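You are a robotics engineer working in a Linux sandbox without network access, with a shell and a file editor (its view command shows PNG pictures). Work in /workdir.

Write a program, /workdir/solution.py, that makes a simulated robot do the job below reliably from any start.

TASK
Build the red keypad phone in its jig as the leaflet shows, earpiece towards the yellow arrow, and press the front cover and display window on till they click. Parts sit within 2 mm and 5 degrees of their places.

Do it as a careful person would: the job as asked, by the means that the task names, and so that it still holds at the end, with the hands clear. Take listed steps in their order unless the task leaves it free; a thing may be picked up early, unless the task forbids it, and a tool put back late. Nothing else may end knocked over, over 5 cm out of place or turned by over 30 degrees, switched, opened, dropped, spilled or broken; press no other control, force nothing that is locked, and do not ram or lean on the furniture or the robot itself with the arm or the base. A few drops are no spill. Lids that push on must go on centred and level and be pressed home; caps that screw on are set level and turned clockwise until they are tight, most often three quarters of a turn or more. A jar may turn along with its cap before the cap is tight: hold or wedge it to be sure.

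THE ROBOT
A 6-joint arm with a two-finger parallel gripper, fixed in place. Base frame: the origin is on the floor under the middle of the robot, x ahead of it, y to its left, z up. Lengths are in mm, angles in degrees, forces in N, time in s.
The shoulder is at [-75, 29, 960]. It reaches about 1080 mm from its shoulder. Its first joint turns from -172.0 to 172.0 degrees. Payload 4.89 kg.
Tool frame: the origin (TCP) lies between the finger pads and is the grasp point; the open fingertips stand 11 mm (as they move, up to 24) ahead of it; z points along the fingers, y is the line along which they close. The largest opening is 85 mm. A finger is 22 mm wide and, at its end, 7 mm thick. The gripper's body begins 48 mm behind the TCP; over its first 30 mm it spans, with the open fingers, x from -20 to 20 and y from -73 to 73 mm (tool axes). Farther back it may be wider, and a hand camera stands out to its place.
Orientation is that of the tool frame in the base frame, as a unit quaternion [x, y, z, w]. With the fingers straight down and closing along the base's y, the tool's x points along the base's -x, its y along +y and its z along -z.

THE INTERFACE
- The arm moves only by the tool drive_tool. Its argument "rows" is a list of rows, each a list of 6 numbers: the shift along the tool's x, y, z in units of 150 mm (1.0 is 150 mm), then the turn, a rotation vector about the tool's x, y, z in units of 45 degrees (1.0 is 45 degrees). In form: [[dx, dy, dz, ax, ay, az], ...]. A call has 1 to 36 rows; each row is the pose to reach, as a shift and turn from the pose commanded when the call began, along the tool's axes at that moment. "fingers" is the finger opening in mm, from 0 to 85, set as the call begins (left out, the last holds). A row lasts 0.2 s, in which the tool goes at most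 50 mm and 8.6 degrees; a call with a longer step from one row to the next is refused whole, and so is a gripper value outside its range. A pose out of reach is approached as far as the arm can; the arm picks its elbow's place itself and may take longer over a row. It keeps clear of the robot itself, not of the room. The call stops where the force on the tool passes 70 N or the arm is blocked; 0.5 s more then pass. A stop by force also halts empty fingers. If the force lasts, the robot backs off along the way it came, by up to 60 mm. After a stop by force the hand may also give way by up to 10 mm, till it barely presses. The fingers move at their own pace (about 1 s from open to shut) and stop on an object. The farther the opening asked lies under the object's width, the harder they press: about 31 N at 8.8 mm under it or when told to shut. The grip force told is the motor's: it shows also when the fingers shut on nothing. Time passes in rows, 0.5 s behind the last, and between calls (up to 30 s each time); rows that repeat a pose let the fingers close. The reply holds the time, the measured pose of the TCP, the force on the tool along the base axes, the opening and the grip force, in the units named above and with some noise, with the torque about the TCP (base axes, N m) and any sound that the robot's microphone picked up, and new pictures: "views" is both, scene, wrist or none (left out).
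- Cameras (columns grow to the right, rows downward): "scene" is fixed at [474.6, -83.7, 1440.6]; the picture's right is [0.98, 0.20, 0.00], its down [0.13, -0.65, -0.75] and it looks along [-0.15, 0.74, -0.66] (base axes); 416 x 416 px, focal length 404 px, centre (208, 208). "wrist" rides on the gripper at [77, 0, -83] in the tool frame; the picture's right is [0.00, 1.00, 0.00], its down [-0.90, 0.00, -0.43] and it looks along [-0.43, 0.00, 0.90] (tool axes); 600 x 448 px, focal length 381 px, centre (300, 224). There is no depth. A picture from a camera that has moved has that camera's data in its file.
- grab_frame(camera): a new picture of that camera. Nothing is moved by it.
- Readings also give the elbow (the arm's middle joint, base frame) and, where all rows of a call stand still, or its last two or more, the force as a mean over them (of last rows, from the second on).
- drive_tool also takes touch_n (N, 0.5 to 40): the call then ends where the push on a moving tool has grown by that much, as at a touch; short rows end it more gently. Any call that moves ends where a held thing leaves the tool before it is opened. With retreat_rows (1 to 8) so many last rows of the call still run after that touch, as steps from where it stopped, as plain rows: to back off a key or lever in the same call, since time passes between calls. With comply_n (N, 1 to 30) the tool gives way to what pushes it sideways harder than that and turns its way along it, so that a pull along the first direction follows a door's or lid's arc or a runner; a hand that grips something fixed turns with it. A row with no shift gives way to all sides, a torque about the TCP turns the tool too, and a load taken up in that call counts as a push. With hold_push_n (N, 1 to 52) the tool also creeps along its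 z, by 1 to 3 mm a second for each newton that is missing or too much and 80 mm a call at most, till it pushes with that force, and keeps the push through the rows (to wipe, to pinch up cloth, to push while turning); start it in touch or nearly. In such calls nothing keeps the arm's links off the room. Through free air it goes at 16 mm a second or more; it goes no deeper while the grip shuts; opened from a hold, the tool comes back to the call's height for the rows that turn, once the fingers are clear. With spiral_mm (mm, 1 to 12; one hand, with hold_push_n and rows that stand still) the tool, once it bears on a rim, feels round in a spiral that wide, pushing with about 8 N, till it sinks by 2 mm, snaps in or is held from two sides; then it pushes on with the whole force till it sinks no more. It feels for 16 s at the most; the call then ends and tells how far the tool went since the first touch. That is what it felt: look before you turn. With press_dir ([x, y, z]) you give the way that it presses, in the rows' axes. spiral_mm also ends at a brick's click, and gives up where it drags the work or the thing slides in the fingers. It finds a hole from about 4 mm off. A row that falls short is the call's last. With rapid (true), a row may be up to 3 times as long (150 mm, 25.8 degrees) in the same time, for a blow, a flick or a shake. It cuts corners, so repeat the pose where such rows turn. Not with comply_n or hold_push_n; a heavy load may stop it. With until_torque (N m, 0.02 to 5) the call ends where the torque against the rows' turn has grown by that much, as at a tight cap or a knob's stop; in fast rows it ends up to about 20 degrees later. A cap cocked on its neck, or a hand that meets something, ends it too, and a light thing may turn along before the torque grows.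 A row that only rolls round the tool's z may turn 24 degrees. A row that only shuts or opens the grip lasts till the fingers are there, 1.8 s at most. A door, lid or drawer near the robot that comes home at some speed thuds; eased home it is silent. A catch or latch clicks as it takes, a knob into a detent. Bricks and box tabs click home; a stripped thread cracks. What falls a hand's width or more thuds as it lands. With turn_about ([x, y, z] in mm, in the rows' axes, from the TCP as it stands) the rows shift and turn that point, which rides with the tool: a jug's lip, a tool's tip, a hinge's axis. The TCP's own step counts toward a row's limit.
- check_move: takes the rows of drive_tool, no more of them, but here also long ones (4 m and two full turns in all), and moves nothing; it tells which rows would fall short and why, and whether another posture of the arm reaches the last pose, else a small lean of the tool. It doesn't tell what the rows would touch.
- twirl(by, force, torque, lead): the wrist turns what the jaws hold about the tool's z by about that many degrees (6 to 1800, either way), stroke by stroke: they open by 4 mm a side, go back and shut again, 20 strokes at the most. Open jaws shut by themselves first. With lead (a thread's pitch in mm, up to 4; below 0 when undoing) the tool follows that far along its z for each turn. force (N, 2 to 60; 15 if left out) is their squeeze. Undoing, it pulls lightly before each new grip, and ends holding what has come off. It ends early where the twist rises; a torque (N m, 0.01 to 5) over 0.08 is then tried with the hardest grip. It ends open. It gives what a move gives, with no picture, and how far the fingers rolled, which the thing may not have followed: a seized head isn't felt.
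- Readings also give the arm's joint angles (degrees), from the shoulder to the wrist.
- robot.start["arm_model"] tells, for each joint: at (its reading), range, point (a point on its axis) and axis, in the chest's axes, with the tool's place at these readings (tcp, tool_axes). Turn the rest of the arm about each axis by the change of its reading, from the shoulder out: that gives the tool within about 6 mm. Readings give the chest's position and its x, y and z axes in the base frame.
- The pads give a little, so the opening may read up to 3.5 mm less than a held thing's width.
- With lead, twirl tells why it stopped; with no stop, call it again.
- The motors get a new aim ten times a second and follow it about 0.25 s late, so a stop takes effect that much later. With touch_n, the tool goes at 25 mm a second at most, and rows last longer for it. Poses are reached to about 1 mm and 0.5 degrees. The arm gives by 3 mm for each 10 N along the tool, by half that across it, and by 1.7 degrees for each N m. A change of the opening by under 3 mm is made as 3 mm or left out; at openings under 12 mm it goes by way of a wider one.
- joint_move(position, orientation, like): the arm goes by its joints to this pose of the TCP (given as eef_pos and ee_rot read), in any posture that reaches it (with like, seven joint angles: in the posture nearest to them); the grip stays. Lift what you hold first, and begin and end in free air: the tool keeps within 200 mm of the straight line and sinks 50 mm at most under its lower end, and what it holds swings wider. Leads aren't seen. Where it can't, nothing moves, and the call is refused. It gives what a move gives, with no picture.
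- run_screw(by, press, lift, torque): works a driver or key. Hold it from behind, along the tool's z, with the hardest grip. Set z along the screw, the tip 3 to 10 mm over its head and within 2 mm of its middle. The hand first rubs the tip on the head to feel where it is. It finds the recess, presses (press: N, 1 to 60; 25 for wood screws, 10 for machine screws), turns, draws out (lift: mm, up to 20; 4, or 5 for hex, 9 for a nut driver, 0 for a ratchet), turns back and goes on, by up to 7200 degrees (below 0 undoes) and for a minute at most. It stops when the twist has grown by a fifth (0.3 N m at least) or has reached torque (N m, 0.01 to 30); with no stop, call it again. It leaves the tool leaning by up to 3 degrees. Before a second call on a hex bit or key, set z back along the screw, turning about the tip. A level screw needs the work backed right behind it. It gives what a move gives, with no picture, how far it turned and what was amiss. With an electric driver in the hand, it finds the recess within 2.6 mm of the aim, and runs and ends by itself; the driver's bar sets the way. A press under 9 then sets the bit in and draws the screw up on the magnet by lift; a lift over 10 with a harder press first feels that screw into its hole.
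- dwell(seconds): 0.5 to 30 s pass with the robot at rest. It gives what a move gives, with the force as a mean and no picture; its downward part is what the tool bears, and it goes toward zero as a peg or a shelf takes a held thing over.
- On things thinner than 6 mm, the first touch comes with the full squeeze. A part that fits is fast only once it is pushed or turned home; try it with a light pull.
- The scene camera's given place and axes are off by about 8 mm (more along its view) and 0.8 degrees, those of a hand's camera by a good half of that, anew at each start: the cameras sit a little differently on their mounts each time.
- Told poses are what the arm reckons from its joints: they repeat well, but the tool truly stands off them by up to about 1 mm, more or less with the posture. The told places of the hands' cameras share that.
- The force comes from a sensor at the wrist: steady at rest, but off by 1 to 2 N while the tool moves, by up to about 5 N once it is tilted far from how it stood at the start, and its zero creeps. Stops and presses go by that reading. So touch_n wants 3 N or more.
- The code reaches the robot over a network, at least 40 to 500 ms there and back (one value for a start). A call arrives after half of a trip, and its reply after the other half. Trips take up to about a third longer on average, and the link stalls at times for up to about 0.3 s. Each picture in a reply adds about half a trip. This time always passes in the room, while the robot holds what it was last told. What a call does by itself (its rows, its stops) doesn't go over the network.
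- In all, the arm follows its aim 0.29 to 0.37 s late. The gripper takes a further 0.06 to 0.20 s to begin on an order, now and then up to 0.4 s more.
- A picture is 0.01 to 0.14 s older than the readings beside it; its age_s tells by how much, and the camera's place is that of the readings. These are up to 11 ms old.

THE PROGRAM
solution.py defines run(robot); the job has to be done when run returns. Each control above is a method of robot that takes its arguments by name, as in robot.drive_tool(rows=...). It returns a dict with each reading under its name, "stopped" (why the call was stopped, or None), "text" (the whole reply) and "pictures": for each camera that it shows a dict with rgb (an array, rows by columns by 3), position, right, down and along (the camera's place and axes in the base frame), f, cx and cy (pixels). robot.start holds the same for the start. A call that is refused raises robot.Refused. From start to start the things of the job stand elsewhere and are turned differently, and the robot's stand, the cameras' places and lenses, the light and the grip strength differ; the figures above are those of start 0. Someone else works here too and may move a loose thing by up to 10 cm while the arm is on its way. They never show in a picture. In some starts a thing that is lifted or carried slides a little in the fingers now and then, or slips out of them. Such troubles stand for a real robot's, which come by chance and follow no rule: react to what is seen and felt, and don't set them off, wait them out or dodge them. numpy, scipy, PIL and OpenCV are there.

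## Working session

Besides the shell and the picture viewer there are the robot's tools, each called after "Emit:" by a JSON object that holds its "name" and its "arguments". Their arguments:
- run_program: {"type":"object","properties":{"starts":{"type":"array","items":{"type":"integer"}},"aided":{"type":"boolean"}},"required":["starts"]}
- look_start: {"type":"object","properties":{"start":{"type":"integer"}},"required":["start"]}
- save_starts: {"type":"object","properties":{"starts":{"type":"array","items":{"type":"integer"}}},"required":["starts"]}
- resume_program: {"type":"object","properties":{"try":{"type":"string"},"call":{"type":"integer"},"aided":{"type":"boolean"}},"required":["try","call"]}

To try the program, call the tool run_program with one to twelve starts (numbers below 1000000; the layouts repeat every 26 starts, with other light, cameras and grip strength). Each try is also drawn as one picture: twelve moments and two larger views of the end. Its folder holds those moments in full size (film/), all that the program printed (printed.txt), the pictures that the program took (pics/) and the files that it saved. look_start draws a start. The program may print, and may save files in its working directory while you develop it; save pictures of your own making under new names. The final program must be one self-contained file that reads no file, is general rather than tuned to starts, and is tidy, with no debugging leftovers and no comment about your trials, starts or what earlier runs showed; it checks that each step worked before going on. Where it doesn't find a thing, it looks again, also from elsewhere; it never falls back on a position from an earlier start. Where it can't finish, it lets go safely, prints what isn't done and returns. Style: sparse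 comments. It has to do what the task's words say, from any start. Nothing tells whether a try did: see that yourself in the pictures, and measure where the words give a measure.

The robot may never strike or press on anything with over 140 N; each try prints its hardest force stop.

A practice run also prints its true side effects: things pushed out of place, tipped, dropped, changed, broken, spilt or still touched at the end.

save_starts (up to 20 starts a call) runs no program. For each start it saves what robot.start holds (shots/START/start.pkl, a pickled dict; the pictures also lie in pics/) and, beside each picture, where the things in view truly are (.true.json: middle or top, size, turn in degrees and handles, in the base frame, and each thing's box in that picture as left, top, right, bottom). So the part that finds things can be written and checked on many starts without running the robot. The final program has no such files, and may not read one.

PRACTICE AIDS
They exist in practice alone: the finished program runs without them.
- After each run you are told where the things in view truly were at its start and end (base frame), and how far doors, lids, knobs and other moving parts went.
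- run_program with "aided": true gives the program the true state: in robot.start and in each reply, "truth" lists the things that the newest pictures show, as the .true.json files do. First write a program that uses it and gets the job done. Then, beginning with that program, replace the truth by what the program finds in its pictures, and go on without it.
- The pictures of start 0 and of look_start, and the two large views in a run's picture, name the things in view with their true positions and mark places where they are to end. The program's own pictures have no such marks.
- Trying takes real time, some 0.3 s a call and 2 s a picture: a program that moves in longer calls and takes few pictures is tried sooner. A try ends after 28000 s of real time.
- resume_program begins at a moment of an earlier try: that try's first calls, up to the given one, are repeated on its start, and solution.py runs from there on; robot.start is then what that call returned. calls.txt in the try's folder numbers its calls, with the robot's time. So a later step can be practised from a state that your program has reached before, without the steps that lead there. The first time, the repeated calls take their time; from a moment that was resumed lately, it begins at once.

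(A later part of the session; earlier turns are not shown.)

```bash
cd /workdir; ls; ls dev; wc -l dev/p*.py; sed -n '/== circuit/,$p' runs/042_start47/log.txt | head -150
```

```text
bp.py
dev
pics
runs
shots
solution.py
start0
tab.py
ba.py
bak1
bak2
bak3
bak4
base.py
build.sh
cal0.pkl
db0.pkl
dbg.py
e1.py
e2.py
e3.py
ev.sh
ev2.sh
ev3.sh
geo.py
lib.py
mont.py
multi.sh
old_p4.txt
ortho.py
p1_models.py
p2_vision.py
p3_hand.py
p4_job.py
resume.sh
rl.py
rr.py
slips.py
sub.py
sweep.py
t1.py
t10.py
t11.py
t12.py
t13.py
t14.py
t15.py
t16.py
t17.py
t18.py
t19.py
t2.py
t3.py
t4.py
t5.py
t6.py
t7.py
t8.py
t9.py
v.py
x1.py
x2.py
x3.py
x4.py
x5.py
x6.py
  404 dev/p1_models.py
  270 dev/p2_vision.py
  158 dev/p3_hand.py
  765 dev/p4_job.py
 1597 total
c387 p126 == circuit board
c387 p126   hits [(0.66, [-204.0, -48.0, -0.0]), (0.44, [-204.0, -47.0, -0.0]), (0.34, [-198.0, -96.0, -0.0]), (0.26, [-198.0, -47.0, -0.0]), (0.23, [-205.0, -72.0, -0.0])]
c391 p128   inspect [ 216.91  915.37  751.72 |  0.09  0.12  -38.65] q0.47 [-203.28  -49.59   -0.85] None [0.47]
c391 p128   grasp [  0.     1.48 -19.96] yaw -90.00 48 -4 True 11 4.00 5.02
c393 p129   before [ 0.05 -0.25 -0.01 -0.12  0.09 -0.01] s0.73 c0.62 v0.91
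c395 p129   at False high 0.18
c397 p130   gripped 47.90 16.60 [-0.1   0.02  0.35  0.51 -0.14  0.12] s0.72 c0.58 v0.87
c398 p130   DROP [-57.71 -11.5   23.84  -4.    -1.49   0.57]
circuit board: it slipped on purpose
c400 p130   TROUBLE [ 346.20  839.10  796.30 | -0.84 -0.36 -134.36]
c406 p132     base [-0.03  0.13 -0.03  0.    0.    0.  ] s0.68 c0.53 v0.87
c406 p132   inspect [ 341.70  845.09  747.92 | -1.56 -15.10  -39.14] q0.47 [-65.37 -10.88  -4.37] None [0.47]
c406 p132   grasp [  2.28   1.71 -28.43] yaw -90.00 48 -4 True 11 0.00 -11.53
c406 p132   drag [ 0.   15.   -0.01] [ 340.97  845.83  775.96 |  0.00 -0.00  -45.07]
c409 p132   dragged [10.33 10.57  2.14] [-1.1, -0.5, 0.7]
c414 p134   inspect [ 347.43  851.11  747.39 | -1.35 -15.22  -39.70] q0.44 [-65.59  -2.58  -4.9 ] None [0.44]
c414 p134   grasp [  2.47   1.7  -29.04] yaw -90.00 48 -4 True 11 0.00 -11.53
c414 p134   drag [ -0.   -15.     0.01] [ 346.68  851.86  775.43 |  0.00 -0.00  -45.07]
c417 p134   dragged [-10.48 -10.66   2.27] [0.4, 1.0, -1.0]
c422 p136   inspect [ 345.69  849.41  747.54 | -1.30 -15.28  -39.85] q0.46 [-65.62  -5.01  -4.75] None [0.46]
c422 p136   grasp [  2.45   1.69 -28.94] yaw -90.00 48 -4 True 11 0.00 -11.53
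c424 p137   before [ 0.31  0.27  0.02 -0.01 -0.01 -0.02] s0.72 c0.62 v0.91
c426 p137   at False high -0.03
c428 p137   missed 42.10 0.00
circuit board: the fingers missed it
c428 p137   TROUBLE [ 341.40  852.10  776.60 | -15.53  2.41 -128.97]
c434 p139   inspect [ 345.69  849.34  748.00 | -1.52 -15.25  -39.87] q0.44 [-65.57  -5.06  -4.29] None [0.44]
c434 p139   grasp [  2.2   24.22 -27.7 ] yaw -90.00 48 0 True 11 0.00 -11.62
c434 p139   drag [15.    0.    0.03] [ 346.44  849.70  779.37 |  0.00 -20.00  -15.07]
c442 p141   inspect [ 345.76  849.25  747.78 | -1.44 -15.23  -39.84] q0.45 [-65.46  -5.08  -4.51] None [0.45]
c442 p141   grasp [  2.25  24.22 -27.92] yaw -90.00 48 0 True 11 0.00 -11.62
c444 p142   before [ 0.15 -0.29 -0.01 -0.11 -0.05 -0.  ] s0.73 c0.62 v0.91
c446 p142   at False high -0.18
c447 p142   missed 45.40 0.00
circuit board: the fingers missed it
c447 p142   TROUBLE [ 326.40  834.40  775.80 | -14.95 -1.65 -130.08]
c453 p144   inspect [ 345.80  849.62  747.30 | -1.17 -15.22  -39.85] q0.45 [-65.69  -4.79  -4.99] None [0.45]
c453 p144   grasp [  2.54 -20.1  -30.79] yaw 90.00 48.00 12 False 11 0.00 -12.22
c453 p144   drag [ 0.   15.   -0.01] [ 345.04  850.35  775.34 |  0.00 -0.00  -45.07]
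c456 p144   dragged [10.36 10.35  2.46] [-1.0, -0.9, 1.4]
c461 p146   inspect [ 354.83  860.02  747.24 | -1.19 -14.96  -40.35] q0.47 [-66.68   8.95  -5.06] None [0.47]
c461 p146   grasp [  2.41  -8.21 -30.48] yaw 90.00 48.00 12 False 11 0.00 -12.16
c463 p147   spot [   0. -165.  -12.    0.    0.    0.] 0.02
c466 p148   before [-0.02 -0.1  -0.04 -0.05 -0.08 -0.01] s0.64 c0.77 v0.92
c469 p148   at False high -0.57
c470 p148   missed 44.60 0.00
circuit board: the fingers missed it
c470 p148   TROUBLE [ 356.90  870.30  776.60 | 14.86 -10.33   52.48]
c477 p150   inspect [ 354.83  859.90  747.44 | -1.28 -14.96  -40.35] q0.46 [-66.59   8.87  -4.86] None [0.46]
c477 p150   grasp [  2.46 -24.7  -31.06] yaw 90.00 48.00 16 False 11 0.00 -12.27
c477 p150   drag [ -0.   -15.     0.01] [ 354.10  860.64  775.49 |  0.00 -0.00  -45.07]
c480 p150   dragged [-10.6  -10.84   2.21] [0.6, 0.7, -1.4]
c485 p152   inspect [ 352.99  858.51  747.12 | -1.16 -14.84  -40.29] q0.44 [-66.9    6.59  -5.19] None [0.44]
c485 p152   grasp [  2.52 -30.66 -31.39] yaw 90.00 48.00 16 False 11 0.00 -12.30
c487 p153   spot [   0. -190.  -12.    0.    0.    0.] 0.02
c490 p154   before [-0.03 -0.22 -0.02 -0.04 -0.07  0.  ] s0.67 c0.85 v0.73
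c492 p154   at False high 0.17
c493 p154   missed 44.60 0.10
circuit board: the fingers missed it
c493 p154   TROUBLE [ 368.80  885.90  777.60 | 14.89 -14.07   53.37]
c500 p156   inspect [ 353.23  858.36  747.04 | -1.14 -14.96  -40.28] q0.46 [-66.63   6.65  -5.27] None [0.46]
c500 p156   grasp [  2.65 -41.21 -32.03] yaw 90.00 48.00 20 False 11 0.00 -12.43
c500 p156   drag [15.    0.    0.03] [ 351.40  860.18  778.41 |  0.00 -20.00  134.93]
c507 p158   inspect [ 353.18  858.47  747.32 | -1.17 -14.96  -40.29] q0.45 [-66.74   6.69  -4.98] None [0.45]
c507 p158   grasp [  2.58 -41.21 -31.78] yaw 90.00 48.00 20 False 11 0.00 -12.43
c509 p159   spot [   0. -190.  -12.    0.    0.    0.] 0.02
c512 p160   before [-0.04 -0.08 -0.01  0.03 -0.02 -0.01] s0.68 c0.85 v0.51
c514 p160   at False high -0.13
c515 p160   missed 45.40 0.10
circuit board: the fingers missed it
c515 p160   TROUBLE [ 375.90  893.60  777.80 | 14.77 -18.25   54.49]
c522 p162   inspect [ 353.17  858.31  747.46 | -1.29 -14.97  -40.29] q0.43 [-66.64   6.57  -4.84] None [0.43]
c522 p162   grasp [  2.32   3.17 -31.03] yaw -90.00 48.00 -28 False 11 0.00 -12.44
c522 p162   drag [-15.    -0.    -0.03] [ 352.44  859.05  775.50 |  0.00 -0.00  -45.07]
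c525 p162   dragged [-10.54  10.85   1.4 ] [0.5, 0.1, -1.5]
c530 p164   inspect [ 352.77  858.49  747.16 | -1.23 -14.68  -40.02] q0.47 [-67.04   6.42  -5.14] None [0.47]
c530 p164   grasp [  2.31   1.79 -31.12] yaw 90.00 48.00 24 False 11 0.00 -12.47
c532 p165   spot [   0. -165.  -12.    0.    0.    0.] 0.02
c535 p166   before [-0.2  -0.19  0.02 -0.14 -0.04  0.01] s0.68 c0.79 v0.91
c538 p166   at False high -0.55
c539 p166   missed 45.40 0.10
circuit board: the fingers missed it
c539 p166   TROUBLE [ 347.70  861.60  777.30 | 14.84 -21.72   56.06]
c546 p168   inspect [ 352.73  858.39  747.00 | -1.22 -14.73  -40.02] q0.47 [-67.     6.31  -5.31] None [0.47]
c546 p168   grasp [  2.34 -20.64 -31.23] yaw -90.00 48.00 -28 False 6 0.00 -12.49
c546 p168   drag [ 0.   15.   -0.01] [ 352.00  859.11  775.05 |  0.00 -0.00  -45.07]
c549 p168   dragged [10.5  10.39  2.85] [-0.7, 0.0, 1.1]
c554 p170   inspect [ 360.52  867.16  747.48 | -1.17 -14.84  -40.72] q0.45 [-67.71  18.02  -4.84] None [0.45]
c554 p170   grasp [  0.87 -41.34 -25.42] yaw 90.00 48.00 20 False 3 0.80 -7.27
c556 p171   spot [   0. -165.  -12.    0.    0.    0.] 0.02
c559 p172   before [-0.03  0.2  -0.04  0.06 -0.02  0.  ] s0.62 c0.83 v0.44
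c562 p172   at False high -0.40
c564 p172   stop: stopped in row 2: the held thing left the tool; the commanded pose is now the measured one [ 383.80  902.80  772.00 | 14.95 -18.32   54.06] [0.3, 1.3, -0.2]
c564 p172   missed 42.10 0.70
circuit board: the fingers missed it
c564 p172   TROUBLE [ 383.80  902.80  772.00 | 14.95 -18.32   54.06]
c571 p174   inspect [ 360.66  866.74  747.52 | -1.21 -15.00  -41.07] q0.45 [-67.31  17.82  -4.79] None [0.45]
c571 p174   grasp [  0.88 -41.34 -25.42] yaw 90.00 48.00 20 False 3 0.80 -8.27
c571 p174   drag [15.    0.    0.03] [ 361.43  867.08  778.89 |  0.00 -20.00  -15.07]
c579 p176   inspect [ 360.54  866.96  747.44 | -1.07 -14.93  -41.08] q0.45 [-67.55  17.9   -4.87] None [0.45]
c579 p176   grasp [  0.89 -41.35 -25.46] yaw 90.00 48.00 20 False 3 0.60 -9.60
c581 p177   spot [   0. -165.  -12.    0.    0.   45.] 0.02
c584 p178   before [ 0.03  0.22 -0.04 -0.04 -0.02  0.04] s0.62 c0.85 v0.45
c587 p178   at False high -0.22
c588 p178   missed 45.70 0.00
circuit board: the fingers missed it
c588 p178   TROUBLE [ 383.90  902.60  771.40 | 15.04 -18.03   53.88]
c595 p180   inspect [ 360.53  867.03  747.39 | -0.91 -15.25  -41.07] q0.47 [-67.61  17.94  -4.93] None [0.47]
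c595 p180   grasp [  0.93 -41.36 -25.56] yaw 90.00 48.00 20 False 3 0.60 -10.60
c595 p180   drag [ -0.   -15.     0.01] [ 353.02  865.96  775.43 |  0.00 -0.00 -165.07]
c598 p180   dragged [-11.32 -10.66  -0.63] [1.0, 1.2, -1.2]
c603 p182   inspect [ 359.46  865.48  747.41 | -1.12 -15.11  -41.19] q0.46 [-67.27  16.08  -4.9 ] None [0.46]
c603 p182   grasp [  0.9  -41.34 -25.46] yaw 90.00 48.00 20 False 3 0.60 -10.30
c605 p183   spot [   0. -190.  -12.    0.    0.    0.] 0.02
c608 p184   before [-0.1   0.16 -0.04  0.08 -0.01  0.04] s0.63 c0.84 v0.44
c610 p184   at False high 0.21
c611 p184   missed 45.40 0.00
circuit board: the fingers missed it
c611 p184   TROUBLE [ 382.20  901.40  771.60 | 15.13 -18.00   53.78]
c618 p186   inspect [ 359.37  865.71  747.08 | -0.91 -14.99  -41.15] q0.46 [-67.49  16.18  -5.23] None [0.46]
c618 p186   grasp [  0.91 -41.36 -25.53] yaw 90.00 48.00 20 False 3 0.60 -11.33
c618 p186   drag [15.    0.    0.03] [ 357.54  867.53  778.45 |  0.00 -20.00  134.93]
c625 p188   inspect [ 359.59  865.81  746.94 | -0.95 -14.97  -41.18] q0.45 [-67.41  16.41  -5.37] None [0.45]
c625 p188   grasp [  0.9  -41.35 -25.51] yaw 90.00 48.00 20 False 3 0.60 -11.51
c627 p189   spot [   0. -165.  -12.    0.    0.    0.] 0.02
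c630 p190   before [ 0.31 -0.34  0.    0.02 -0.02  0.05] s0.66 c0.83 v0.43
c632 p190   at False high -0.72
c634 p190   missed 44.30 16.60
circuit board: the fingers missed it
c634 p190   TROUBLE [ 382.80  900.80  771.80 | 15.02 -18.28   53.91]
c641 p192   inspect [ 359.20  866.05  747.31 | -0.29 -16.98  -41.10] q0.45 [-67.86  16.3   -5.  ] None [0.45]
c641 p192   grasp [  2.85  -8.89 -31.66] yaw -90.00 48.00 -28 False 6 0.00 -12.36
c641 p192   drag [ -0.   -15.     0.01] [ 363.27  861.88  775.32 |  0.00 -0.00  -45.07]
c644 p192   dragged [-11.17 -10.88   3.68] [1.1, 0.1, -1.2]
c649 p194   inspect [ 357.51  863.99  747.20 | -1.10 -14.86  -40.78] q0.47 [-67.59  13.66  -5.11] None [0.47]
c649 p194   grasp [  2.25 -10.13 -30.78] yaw 90.00 48.00 24 False 6 0.00 -12.45
c651 p195   spot [   0. -165.  -12.    0.    0.    0.] 0.02
c654 p196   before [-0.15 -0.07 -0.07  0.08 -0.06  0.02] s0.64 c0.82 v0.82
c656 p196   at False high 0.06
c657 p196   missed 45.40 0.20
circuit board: the fingers missed it
c657 p196   TROUBLE [ 360.80  876.00  777.30 | 14.94 -22.08   55.41]
c664 p198   inspect [ 357.52  864.22  747.15 | -1.10 -14.79  -40.76] q0.43 [-67.74  13.83  -5.16] None [0.43]
c664 p198   grasp [  2.26  20.98 -30.91] yaw -90.00 48.00 -28 False 11 0.00 -12.55
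c664 p198   drag [-15.    -0.    -0.03] [ 356.80  864.95  775.20 |  0.00 -0.00  -45.07]
c667 p198   dragged [-11.2   10.75   1.  ] [0.7, 0.4, -0.9]
c672 p200   inspect [ 357.19  864.17  747.45 | -1.18 -14.81  -40.61] q0.47 [-67.95  13.55  -4.86] None [0.47]
c672 p200   grasp [  2.19  20.99 -30.61] yaw -90.00 48.00 -28 False 11 0.00 -12.52
c674 p201   spot [   0. -165.  -12.    0.    0.   45.] 0.02
c676 p202   before [ 0.2  -0.1  -0.06 -0.03 -0.06  0.  ] s0.73 c0.54 v0.91
```

```bash
cd /workdir; cat dev/p4_job.py
```

```text
# --------------------------------------------------------------------- job

JIG, SHELL, BOARD, KEYS = jig_model(), shell_model(), board_model(), keys_model()
COVER, WINDOW = cover_model(), window_model()
TABLE, TRAY, STAND = -12.0, -7.0, 0.0
SURE = 0.38
TURN_FROM, TURN_TO = 52, -26
USUAL_VIEWS = ((-240, -60), (0, -150), (230, -60), (0, 20))
WIDER_VIEWS = ((330, -20), (250, -190), (80, -250), (-130, -250), (-320, -190), (-330, -20))

# onto, seat: the thing that takes the part, and where on it.  turn, aside, tip: the tool's yaw on the
# part, its offset, and the fingertips' height over the part's bottom.  span: the width gripped.
# hover, release: the part's height over its seat when it is lined up, and the lowest that it is taken to.
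# touch: the opening and the height at which the fingertips may bear on it.
Step = namedtuple('Step', 'model onto seat turn aside tip span hover release touch')
STEPS = [
    Step(SHELL, JIG, (0, 0, 0), -90, (0, 0), 2.8, 54, 7, -1.5, (0, 2)),
    Step(battery_model(), SHELL, (0, -14, 2), 0, (0, 0), 2.1, 52, 5, -1.5, (0, 5.4)),
    Step(aerial_model(), SHELL, (5, -51, 2), 0, (0, 0), 1.6, 11, 6.5, 0, (0, 5.4)),
    Step(speaker_model(), SHELL, (-9, 29, 2), 180, (1, 0), 1.9, 20, 6, 3.8, (0, 5.4)),
    Step(motor_model(), SHELL, (14, 29, 2), 180, (-2.5, 0), 2.0, 16, 6, -1.5, (0, 5.4)),
    Step(BOARD, SHELL, (0, 0, 8), -90, (0, 0), -1.5, 48, 7, -1.5, (0, 4.2)),
    Step(display_model(), BOARD, (0, 23.5, 1.5), -90, (0, 0), 0.7, 38, 5, -1.5, (0, 4.4)),
    Step(earpiece_model(), BOARD, (2.1, 52.4, 1.5), -90, (0, 3.8), 0.9, 16, 5.5, -1.5, (0, 4.1)),
    Step(KEYS, BOARD, (0, -23.5, 1.5), -90, (0, 0), 3.2, 38.8, 5, -1.5, None),
    Step(COVER, SHELL, (0, 0, 8), -90, (0, 0), 3.5, 54, 8, -1.5, (42, 8.7)),
    Step(WINDOW, COVER, (0, 23.5, 7), -90, (0, 0), 0.1, 40, 4.5, -1.5, (26, 3)),
]
OVERTURNED = {step.model: overturned_models(step.model, colour)
              for step, colour in zip(STEPS, (None, None, 'orange', 'dark', 'blue', None, None, 'silver')) if colour}
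LEANS = range(-36, 45, 4)
SQUARE = np.array([(x, y, 0) for x, y in product(np.linspace(-1, 1, 25), repeat=2)])

# play: how much wider the open fingers stand.  depth: how far they reach down the part's sides.
Grasp = namedtuple('Grasp', 'tool span lean final play depth merit', defaults=(0, 0, 0))


def middle(model, pose):
    return place(pose, (0, 0, model.size[2] / 2))


def level(pose, z=None):
    return frame(*pose[:2, 3], pose[2, 3] if z is None else z, yaw_of(pose))


def lies_within(model, where, pose, margin=0):
    return (np.abs(place(inverse(where), pose[:3, 3])[:2]) < model.size[:2] / 2 + margin).all()


def nearest_alike(model, pose, yaw):
    """Of the poses in which a symmetric part looks the same, the one nearest to a yaw."""
    turn = wrap(yaw - yaw_of(pose))
    return pose @ frame(yaw=round(turn / model.period) * model.period if model.period else turn)


def tool_on_part(turn, aside, tip, span, lean=0.0):
    """The tool's pose on a part; a leaning finger grips with its lowest corner."""
    towards_corner = np.sign(lean) * np.interp(abs(lean), (4, 12, 30, 45), (0, 7, 8, 11))
    tool = tool_pose((*aside, 0), turn, lean) @ rigid((towards_corner, 0, -finger_reach(span)))
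    low = min(place(tool, (x, 0, finger_reach(span)))[2] for x in (-11, 11))
    return shifted(tool, (0, 0, tip - low))


def grasp_at(turn, aside, tip, span, lean, final):
    return Grasp(tool_on_part(turn, aside, tip, span, lean), span, lean, final)


def quality(seen):
    return seen.support * min(seen.colour, 0.75) * min(1.0, seen.seen / 0.5)


class Job:
    def __init__(self, robot):
        self.robot = robot
        self.hand = Hand(robot)
        self.jig = None
        self.built = {}
        self.survey, self.before, self.changes, self.close_views = [], [], [], []
        self.origins, self.hints, self.blocked, self.drags, self.misses = [], [], [], [], []
        self.held, self.clearness = np.eye(4), 0.0
        self.last, self.spot = None, None

    # ---- looking

    def aim_at(self, point, yaw, distance, lean=0.0, roll=0.0, aside=0.0):
        """The tool's pose for a view of a point, from farther off where tall things may stand."""
        tool = tool_pose((0, 0, 0), yaw, lean, roll)
        tool = shifted(tool, point - place(tool @ CAMERA_ON_TOOL, (aside, 0, distance)))
        tool = self.hand.within_reach(tool, point)
        if self.jig is not None and distance < 300:
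            ends = place(inverse(self.jig) @ tool, ((0, -50, 12), (0, 50, 12), (95, 0, -65)))
            if (ends[:, 2] < np.interp(np.hypot(*ends[:, :2].T), (200, 330, 410, 440), (0, 66, 70, 105))).any():
                return self.aim_at(point, yaw, distance + 10, lean, roll, aside)
        return tool

    def go(self, goal, **options):
        """Travels to a pose, over everything that lies on the table."""
        start = self.hand.aim
        goals = [goal]
        if self.jig is not None and norm(goal[:2, 3] - start[:2, 3]) > 25:
            top = self.jig[2, 3] + 85
            goals = [self.hand.within_reach(shifted(p, (0, 0, top - p[2, 3])))
                     for p in (start, goal) if p[2, 3] < top - 1] + goals
        self.hand.travel(*goals, **options)

    def look_at(self, *where, **how):
        self.go(self.aim_at(*where, **how), fingers=85)
        return self.hand.look()

    def facing(self, point):
        """The tool's yaw that puts the camera on the robot's side of a point."""
        x, y = (self.hand.base - point)[:2]
        return np.degrees(np.arctan2(y, x))

    def look_down(self, point, distance=300, turn=0):
        return self.look_at(point, self.facing(point) + turn, distance)

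    def jig_guesses(self):
        picture = self.robot.start['pictures']['scene']
        for _ in range(2):
            found = [(score, pose) for z in (700, 760, 820) for score, pose in search(JIG, View(picture), z, 2)
                     if norm(pose[:2, 3] - self.hand.base[:2]) < 1100]
            log('scene', [round(s, 2) for s, _ in found])  #D
            yield from distinct(found, 120)[:3]
            picture = self.robot.grab_frame(camera='scene')['pictures']['scene']

    def find_jig(self):
        for guess in self.jig_guesses():
            view = self.look_down(guess[:3, 3], 330)
            _, pose = seek(JIG, view, guess[2, 3] + np.arange(-96, 97, 12), around=guess[:3, 3], radius=150)
            seen = fit(JIG, guess if pose is None else pose, [view], FREE, reach=5)
            ways = [seen.pose, seen.pose @ frame(yaw=180)]
            yellow = [likeness(view.sample(view.project(place(p, (0, 76, 1.5)))[None, None]), 'yellow').item()
                      for p in ways]
            log('jig', fs(seen), 'arrow', yellow)  #D
            if seen.support > 0.45 and seen.colour > 0.45 and max(yellow) > 2 * min(yellow):
                self.jig = level(ways[int(np.argmax(yellow))])
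                if self.measure_jig(view):
                    return
        raise Trouble('the jig was not found')

    def sight_jig(self, view):
        """The jig as one view shows it, wherever the camera's offset has put it."""
        found = [pose for _, pose in search(JIG, view, self.jig[2, 3], 1, self.jig[:3, 3], 35)]
        starts = [self.jig] + [pose @ frame(yaw=180 * (pose[:2, 0] @ self.jig[:2, 0] < 0)) for pose in found]
        return max((fit(JIG, start, [view], FREE, reach=7) for start in starts), key=lambda seen: seen.support)

    def measure_jig(self, far):
        """Feels the jig's height and looks at it from all sides, which also tells how the camera sits."""
        hand, yaw = self.hand, self.facing(self.jig[:3, 3])
        views = [far, self.look_at(self.jig[:3, 3], yaw, 170)]
        self.jig = level(self.sight_jig(views[1]).pose)
        centre = self.jig[:3, 3]
        self.go(tool_pose(centre + (0, 0, finger_reach(20) + 26), yaw_of(self.jig) - 90), fingers=20, rest=3)
        if not hand.lower(52):
            raise Trouble('the jig is not where it was seen')
        height = hand.pose[2, 3] - finger_reach(hand.opening)
        hand.rise(30)
        for turn, lean, roll in ((-80, 0, 0), (-80, 22, 0), (0, 10, -20), (0, -18, 0), (0, 10, 20),
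                                 (80, 22, 0), (80, 0, 0)):
            views.append(self.look_at(centre, yaw + turn, 185, lean, roll))
        for _ in range(2):
            sightings = [(view, self.sight_jig(view)) for view in views]
            log('   ', np.array([f.support for _, f in sightings]))  #D
            best = max(seen.support for _, seen in sightings)
            sightings = [(view, seen) for view, seen in sightings if seen.support > 0.8 * best]
            hand.mount, self.jig, error = calibrate(sightings, height)
            log('mount', twist(hand.mount), ps(self.jig), error, 'touch', height)  #D
            if len(sightings) > 6 and error < 2:
                hand.table = self.jig[2, 3] + TABLE
                return True
            for view in views:
                view.camera = view.told @ hand.mount
        return False

    def things(self, but=None):
        return [(JIG, self.jig)] + [(m, p) for m, p in self.built.items() if m is not but]

    def on_jig(self, pose, margin=0):
        return lies_within(JIG, self.jig, pose, margin)

    def registered(self, view, others):
        """The view, moved so that the jig shows just where it is known to be."""
        seen = fit(JIG, self.jig, [view], (1.5, 1.5, 0.3, 0.05, 0.05, 0.2), self.things()[1:] + others, 1.5)
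        if seen.support < 0.55: log('    reg', twist(inverse(self.jig) @ seen.pose), '%.2f' % seen.support)  #D
        if seen.support > 0.35:
            view.camera, view.tool = (self.jig @ inverse(seen.pose) @ p for p in (view.camera, view.tool))
        return view

    def follow(self, base, views, others):
        """Keeps up with a part that has shifted within its play."""
        if base in self.built:
            seen = fit(base, self.built[base], views, (0.5, 0.5, 0.05, 0.02, 0.02, 0.4), self.things(base) + others, 1)
            log('    base', twist(inverse(self.built[base]) @ seen.pose), 's%.2f c%.2f v%.2f' % seen[1:4])  #D
            if seen.support > 0.45 and seen.seen > 0.15:
                self.built[base] = seen.pose

    # ---- finding a part

    def look_round(self, places, turn=0):
        return [self.look_down(place(self.jig, (x, y, TRAY)), turn=turn) for x, y in places]

    def on_table(self, pose):
        """Whether a pose lies in the work area before the leaflet."""
        x, y, _ = place(inverse(self.jig), pose[:3, 3])
        return abs(x) < 480 and -360 < y < 115

    def bare(self, view, points, shade=0.45):
        """Whether a view shows the table's own colour at each point."""
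        table = np.median(self.survey[1].smooth_colours(place(self.jig, SQUARE * 90 + (0, -190, TABLE))), 0)
        off = np.log((view.smooth_colours(points).clip(0) + 10) / (table + 10))
        return (np.ptp(off, axis=-1) < 0.2) & (np.abs(off.mean(-1)) < shade)

    def vacated(self, pose, within):
        return any(norm(pose[:2, 3] - origin[:2, 3]) < within for origin in self.origins)

    def hits(self, model, views, heights=(TABLE, STAND), **where):
        found = [(score, pose) for view in views for z in heights
                 for score, pose in search(model, view, self.jig[2, 3] + z, 3, **where)
                 if score > 0.2 and self.on_table(pose) and (self.last is not None or not self.on_jig(pose))]
        found.sort(key=lambda hit: -hit[0])  #D
        log('  hits', [(round(s, 2), place(inverse(self.jig), p[:3, 3]).round().tolist()) for s, p in found[:5]])  #D
        return distinct(found, 20)

    def traces(self):
        """The places where the table has changed since the part was first looked for."""
        self.changes = [(view, change_map(old, view, self.jig[2, 3] + TRAY))
                        for old, view in zip(self.before, self.survey)]
        found = []
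        for view, change in self.changes:
            smooth = cv2.GaussianBlur(change, (0, 0), 3)
            peaks = np.argwhere((smooth == cv2.dilate(smooth, np.ones((15, 15)))) & (smooth > 1))[:, ::-1]
            found += [(smooth[y, x], frame(*view.ground([(x, y)], self.jig[2, 3])[0], yaw_of(self.jig)))
                      for x, y in peaks[view.inside(peaks, 6)]]
        log('  traces', [(round(float(s), 1), place(inverse(self.jig), p[:3, 3]).round().tolist()) for s, p in sorted(found, key=lambda h: -h[0])[:6]])  #D
        found = list(filter(self.on_table, distinct(found, 20)))
        return sorted(found, key=lambda pose: self.last is None or norm((pose - self.last)[:2, 3]) > 18)

    def guesses(self, model, afresh):
        """Places to look for a part: where it was, where something is new, then farther and farther off."""
        if afresh or not self.survey:
            self.survey = self.look_round(USUAL_VIEWS)
        known = [] if self.last is None else [self.last]
        if afresh or not known:
            found = self.hits(model, self.survey, (TABLE, TRAY) if model in (SHELL, COVER) else (STAND,))
            known = [pose for pose in found if not self.vacated(pose, 15)][:1] + known
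        self.changes = []
        yield from known
        self.survey = self.look_round(USUAL_VIEWS)
        yield from self.hints + self.traces()[:5]
        for pose in known:
            yield from self.hits(model, [self.look_down(pose[:3, 3], 290)], around=pose[:3, 3], radius=160)[:3]
        yield from self.hits(model, self.survey)[:4]
        yield from self.hits(model, self.look_round(WIDER_VIEWS, 25))[:5]

    def is_new(self, shape, pose):
        """Whether a shape lies where the part was set down, or where something other than its stand is new."""
        if self.staged(pose):
            return True
        if self.vacated(pose, 5) and pose[2, 3] < self.jig[2, 3] + STAND - 1.5:
            return False
        spots, enough = place(pose, shape.spots), 2 if self.vacated(pose, 20) else 1.3
        for view, change in self.changes:
            shown = spots[view.visible(spots, self.things())]
            if len(shown) > len(spots) / 4 and view.sample(view.project(shown)[None], change).mean() > enough:
                return True
        return False

    def staged(self, pose):
        return self.spot is not None and norm(pose[:3, 3] - self.spot[:3, 3]) < 35

    def buried(self, shape, pose):
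        """Whether a pose would put much of a part inside the jig or the phone."""
        points = place(pose @ frame(z=shape.size[2] / 2 - 0.5), SQUARE * (shape.size / 2 - 1))
        relief = Relief(self.things(), pose[:3, 3], shape.size.max(), self.hand.table)
        return (relief.under(points, 0) > points[:, 2]).mean() > 0.3

    def merit(self, step, shape, seen):
        """How far to trust a fit; a small part is easily mistaken away from its stand and its seat."""
        pose = seen.pose
        if seen.support < 0.4 or seen.colour < 0.4:
            return 0.6 * quality(seen)
        usual = self.last is None or any(norm(pose[:3, 3] - where[:3, 3]) < 5
< truncated lines 284-480 >
...uched = hand.lower(hand.pose[2, 3] - goal[2, 3], pace=2.5)
        for _ in range(0 if touched else 4):
            high = hand.pose[2, 3] - goal[2, 3]
            if -0.85 < high < 0.3:
                break
            hand.move(shifted(hand.aim, (0, 0, -0.6 * np.sign(high))), rest=1)
        log('  at', touched, 'high', hand.pose[2, 3] - goal[2, 3])  #D
        if hand.pose[2, 3] - goal[2, 3] > max(1.3, grasp.depth - 2):
            raise Trouble('something is in the way of the fingers')
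        x, _, z, _, pitch, _ = twist(inverse(hand.pose) @ pose @ grasp.tool)
        self.held = rigid((x, 0, z), (0, pitch, 0)) @ inverse(grasp.tool)
        if not hand.grip(grasp.span):
            log('  missed', hand.opening, hand.reading['grip_force'])  #D
            self.misses.append(pose)
            raise Trouble('the fingers missed it')
        view = hand.look()
        self.held = shifted(self.held, (0, 0, (inverse(view.tool) @ pose)[2, 3] - self.held[2, 3]))
        seen = self.fit_held(model, view, others, (2, 0.12, 0.05), (0.2, 0.4, 0.3), 2.5)
        log('  gripped', hand.opening, hand.reading['grip_force'], twist(inverse(view.tool) @ seen.pose @ grasp.tool), 's%.2f c%.2f v%.2f' % seen[1:4])  #D
        self.held, self.clearness = inverse(view.tool) @ seen.pose, seen.support
        hand.rise(8, pace=4, rest=0, touch_n=15)

    def carry(self, goal):
        """Brings the held part to a pose, over everything that lies on the table."""
        hand = self.hand
        top = max(self.jig[2, 3] + 20, goal[2, 3])
        way = [hand.within_reach(shifted(p, (0, 0, max(0, top - p[2, 3]))) @ inverse(self.held), p[:3, 3])
               for p in (hand.aim @ self.held, goal)]
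        hand.travel(*way, goal @ inverse(self.held), pace=30)

    def free_spot(self, step, shape, grasp):
        """A bare place on the table before the jig, from which the part can be taken as it has to be held."""
        view = self.look_down(place(self.jig, (0, -180, TABLE)))

        def clutter(spot):
            points = place(spot, SQUARE * (shape.size / 2 + (22 if shape is step.model else 40)))
            odd = ~(self.bare(view, points) & view.visible(points, []))
            return odd.mean() + norm(spot[:3, 3] - self.jig[:3, 3]) / 1e4

        final = self.final_grasps(step, shape)[0]
        yaws = (0, 45, -45, 90, -90) if shape is step.model else (50, 65, 80)
        spots = [self.jig @ frame(x, y, TABLE, yaw) for yaw in yaws
                 for y in (-140, -165, -190, -215, -240) for x in (0, -25, 25, -50, 50)]
        spots = [spot for spot in spots if self.can_take(spot, grasp) and self.can_take(spot, final)]
        if not spots:
            raise Trouble('there is no place to set it down')
        self.spot = min(spots, key=clutter)
        log('  spot', twist(inverse(self.jig) @ self.spot), clutter(self.spot))  #D
        return self.spot

    def set_down(self, pose):
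        self.carry(shifted(pose, (0, 0, 14)))
        self.hand.lower(20)
        self.last = level(self.hand.pose @ self.held, self.jig[2, 3] + TABLE)
        self.hand.let_go()

    def turn_over(self, shape, pose):
        """Gives the held part nearly a quarter turn, always the same way round, and lets it tip the rest."""
        self.set_down(level(pose) @ turned_about(middle(shape, np.eye(4)), (TURN_TO - TURN_FROM, 0, 0)))

    def drag(self, shape, pose):
        """Slides a part that gives no hold towards more room, under the shut fingertips; tells whether it could."""
        hand, relief = self.hand, self.relief_round(shape, pose)
        top = place(pose, (0, 0, shape.size[2]))
        in_vain = self.drags + [(marks.mean(0) - top) * 15 / shape.size.max() for marks in self.blocked]

        def crowding(way):
            heights = [(relief.under(points, 0.5) - points[:, 2]).clip(0, 3).mean()
                       for points in (place(pose, SQUARE * (shape.size / 2 + margin)) + share * way
                                      for margin, share in ((0, 0.3), (0, 0.6), (0, 1), (12, 1)))]
            return sum(heights) + sum(max(0, way @ old) for old in in_vain) / 150

        ways = sorted(disc(15, sides=8) @ level(self.jig)[:3, :2].T, key=crowding)
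        tools = [frame(*top, yaw_of(self.jig)) @ tool_on_part(turn, (0, 0), 0, 0, lean) @ frame(x)
                 for lean, x in ((0, 0), (0, 7), (0, -7), (20, 3), (40, 0)) for turn in range(0, 360, 30)]
        for way, tool in product(ways[:3], tools):
            points = place(tool, finger_points(0, 0)) + np.linspace(0, way, 4)[:, None]
            if (relief.under(points, 1) < points[..., 2] - 0.5).all() and self.can_work(tool):
                log('  drag', self.jig[:3, :3].T @ way, ps(tool))  #D
                self.drags.append(way)
                self.go(shifted(tool, (0, 0, 12)), fingers=0, rest=3)
                if hand.lower(15, pace=1):
                    start = shifted(hand.aim, (0, 0, -0.5))
                    hand.move(start, shifted(start, way), pace=2, rest=1, touch_n=12)
                    log('  dragged', hand.pose[:3, 3] - tool[:3, 3], hand.reading['ft_force'])  #D
                    self.last = shifted(pose, way / 2)
                hand.rise(16, pace=6)
                return True
        return False

    # ---- putting in

    def seat_of(self, step):
        base = self.jig if step.onto is JIG else self.built[step.onto]
        return base @ frame(*step.seat)

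    def in_hand(self, step):
        """Where the held part is, as seen beside the jig, in the axes of its seat."""
        model, view = step.model, self.hand.look()
        view = self.registered(view, [(model, view.tool @ self.held)])
        seen = self.fit_held(model, view, self.things(), (1.5, 0.1, 0.05), (0.2, 0.4, 0.3), 2.5)
        moved = twist(inverse(view.tool @ self.held) @ seen.pose)  #D
        if norm((seen.pose - view.tool @ self.held)[:3, 3]) > 0.5 or seen.support < self.clearness - 0.1:
            slid = self.fit_held(model, view, self.things(), (0.6, 0.15, 4), (0.3, 4, 0.5), 8)
            log('  slid?', moved, twist(inverse(view.tool @ self.held) @ slid.pose), 's%.2f vs %.2f' % (slid.support, seen.support))  #D
            seen = slid if slid.support > seen.support - 0.03 else seen
            self.held, self.clearness = inverse(view.tool) @ seen.pose, seen.support
        self.follow(step.onto, [view], [(model, seen.pose)])
        log('  held', moved, 's%.2f c%.2f v%.2f' % seen[1:4], 'off', twist(inverse(self.seat_of(step)) @ seen.pose))  #D
        return inverse(self.seat_of(step)) @ seen.pose

    def line_up(self, step):
        """Steers the held part over its seat; the arm itself moves in steps of about a millimetre."""
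        hand = self.hand
        for attempt in range(6):
            pose = self.in_hand(step)
            error = twist(inverse(pose) @ frame(z=step.hover))
            miss = np.hypot(norm(error[:2]), np.radians(error[5]) * step.model.size.max() / 4)
            if miss < 0.4 + 0.08 * attempt and abs(error[2]) < 1.5:
                return
            error *= 1.0 if norm(error[:3]) > 1.5 else 0.6
            hand.move(hand.aim @ self.held @ rigid(error[:3], error[3:]) @ inverse(self.held), pace=5, rest=1)
            hand.resync(2.5, 1.0)

    def put_in(self, step):
        hand = self.hand
        self.carry(shifted(self.seat_of(step), (0, 0, step.hover + 7)))
        for again in (True, True, False):
            self.line_up(step)
            height = (hand.pose @ self.held)[2, 3] - self.seat_of(step)[2, 3]
            hand.lower(height - step.release, 7 if step.span > 53 else 3.5, 1)
            log('  down', hand.reading['ft_force'])  #D
            pose = self.in_hand(step)
            if not again or pose[2, 3] < 1.25 or np.abs(pose[:2, 3]).max() < (0.8 if step.touch else 0.2):
                break
            hand.rise(max(step.hover - pose[2, 3], 2), pace=3)
        self.last = self.seat_of(step) @ level(pose, 0)
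        hand.let_go()

    def feel(self, step, pose):
        """Sets the fingertips on a part; tells how far above its seated height it is."""
        opening, height = step.touch
        lean = self.final_grasps(step, step.model)[0].lean
        top = level(pose, self.seat_of(step)[2, 3]) @ tool_on_part(step.turn, step.aside, height, opening, lean)
        self.go(shifted(top, (0, 0, 10)), fingers=opening, rest=3)
        self.hand.lower(13, pace=1)
        log('  FEEL', self.hand.pose[2, 3] - top[2, 3])  #D
        return self.hand.pose[2, 3] - top[2, 3]

    def nudge(self, step, pose, rise):
        """Slides a part that rides on the rim of its pocket over it, under a light push."""
        hand = self.hand
        start = shifted(hand.aim, (0, 0, -np.clip(rise, 0, 1.6)))
        goal = level(self.seat_of(step), 0) @ inverse(level(pose, 0)) @ start
        ring = [shifted(goal, (x, y, 0)) for x, y in disc(1.5, sides=8)]
        hand.move(start, goal, *ring, ring[0], goal, pace=1, rest=1)
        log('  nudged', hand.pose[2, 3] - start[2, 3], hand.reading['ft_force'])  #D

    def press(self):
        """Pushes on till the catch is heard; tells whether the part went home."""
        hand, start = self.hand, self.hand.pose
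        heard = False
        for _ in range(18):
            stopped = hand.move(shifted(hand.aim, (0, 0, -2)), pace=1, rest=2)
            log('  press', hand.pose[2, 3] - start[2, 3], hand.reading['ft_force'], sounds(hand))  #D
            if heard or stopped or hand.reading['ft_force'][2] > 42:
                break
            heard = any(sound in hand.reading['text'] for sound in ('snap', 'click'))
        hand.move(start, pace=5)
        return heard

    def settled(self, step, pose):
        """For a part at its seat: checks that it is home, and helps it if it is not."""
        model, hand = step.model, self.hand
        off = twist(inverse(self.seat_of(step)) @ pose)
        log('  CHECK', off)  #D
        centred = np.abs(off[:2]).max() < 1.3 and abs(off[5]) < min(4, 200 / model.size.max())
        if step.touch is None:
            return centred and off[2] < 1.1 and tilt_of(pose) < 2.4
        rise = self.feel(step, pose)
        if model in (COVER, WINDOW):
            home = centred and -1.2 < rise < 2.4 and self.press()
        else:
            home = centred and -1.5 < rise < 0.8
        if not home:
            self.nudge(step, pose, rise)
        hand.rise(14, pace=7)
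        return home

    def shift(self, step, shape, pose, final=True):
        """Takes a part and brings it one stage on: into its seat, onto its next side, or to a free spot."""
        self.blocked = [marks for marks in self.blocked if norm(marks.mean(0) - pose[:3, 3]) < shape.size.max() + 20]
        grasp = self.best_grasp(step, shape, pose, final)
        poor = grasp.merit < 1.5 and grasp.lean != TURN_FROM
        due = len(self.blocked) + 2 if poor else (len(self.blocked) - 1) // 2
        if len(self.drags) < due and self.drag(shape, pose):
            return
        points = place(pose @ grasp.tool, finger_points(grasp.span, grasp.play))
        self.blocked.append(points[points[:, 2] < points[:, 2].min() + 3])
        spot = None if grasp.final else self.free_spot(step, shape, grasp)
        self.take(shape, pose, grasp)
        if not grasp.final:
            self.set_down(spot)
        elif shape is step.model:
            self.put_in(step)
        else:
            self.turn_over(shape, pose)
        self.blocked, self.drags = [], []

    def uncover(self, pose):
        """Sets the cover aside, if a part that is lost or has fallen may lie in one of its openings."""
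        step = next(step for step in STEPS if step.model is COVER)
        for guess in [guess for guess in self.hits(COVER, self.survey, (TRAY,)) if not self.on_jig(guess)][:1]:
            if pose is None or lies_within(COVER, guess, pose) and pose[2, 3] < guess[2, 3] + 6.5:
                _, cover = self.inspect(step, guess)
                if cover is not None:
                    self.shift(step, COVER, cover, final=False)
                    self.hints = [cover @ frame(y=y) for y in (23.5, -23.5)]
                    self.last, self.spot = self.hints[0] if pose is None else pose, None
                    return True
        return False

    def fit_part(self, step):
        """Brings one part home, from wherever it lies or comes to lie."""
        log('==', step.model.name); dump(self, step)  #D
        self.last, self.spot = None, None
        self.before, self.changes, self.hints, self.blocked, self.drags, self.misses = [], [], [], [], [], []
        if step.model in OVERTURNED:
            self.before = self.survey = self.look_round(USUAL_VIEWS)
        failures = nudges = 0
        for _ in range(28):
            try:
                shape, pose = self.locate(step, failures % 4 == 3)
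                astray = pose is None or failures and not self.on_jig(pose)
                if astray and step.model.size.max() < 41 and not self.hints and self.uncover(pose):
                    continue
                if pose is None and self.misses:
                    self.misses = []
                    continue
                if pose is None:
                    break
                off = twist(inverse(self.seat_of(step)) @ pose)
                if shape is step.model and norm(off[:2]) < 4.5 and abs(off[5]) < 15 and nudges < 3:
                    if self.settled(step, pose):
                        self.built[shape] = level(pose, self.seat_of(step)[2, 3])
                        return
                    nudges += 1
                    if step.touch:
                        continue
                nudges = 0
                self.shift(step, shape, pose)
                failures = 0
            except Trouble as trouble:
                print('%s: %s' % (step.model.name, trouble))
                log('  TROUBLE', ps(self.hand.pose))  #D
                failures += 1
                self.back_off(isinstance(trouble, Slip))
        raise Trouble('the %s could not be fitted' % step.model.name)

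    def back_off(self, slipped=False):
        """Sets down whatever is held, and takes the hand up."""
        hand = self.hand
        if hand.holding or slipped:
            self.last = level(hand.pose @ self.held, self.jig[2, 3])
        if hand.holding:
            hand.holding = False
            hand.lower(80, pace=3)
        hand.let_go()


def run(robot):
    job = Job(robot)
    try:
        job.find_jig()
        for step in STEPS:
            job.fit_part(step)
        print('The phone is built.')
    except (Trouble, robot.Refused) as trouble:
        missing = ', '.join(step.model.name for step in STEPS if step.model not in job.built)
        print('Stopped: %s. Not fitted: %s.' % (trouble, missing))
    try:
        if job.hand.holding:
            job.back_off()
        job.hand.rise(110)
    except (Trouble, robot.Refused) as trouble:
        print('The hand could not be taken clear: %s.' % trouble)
```

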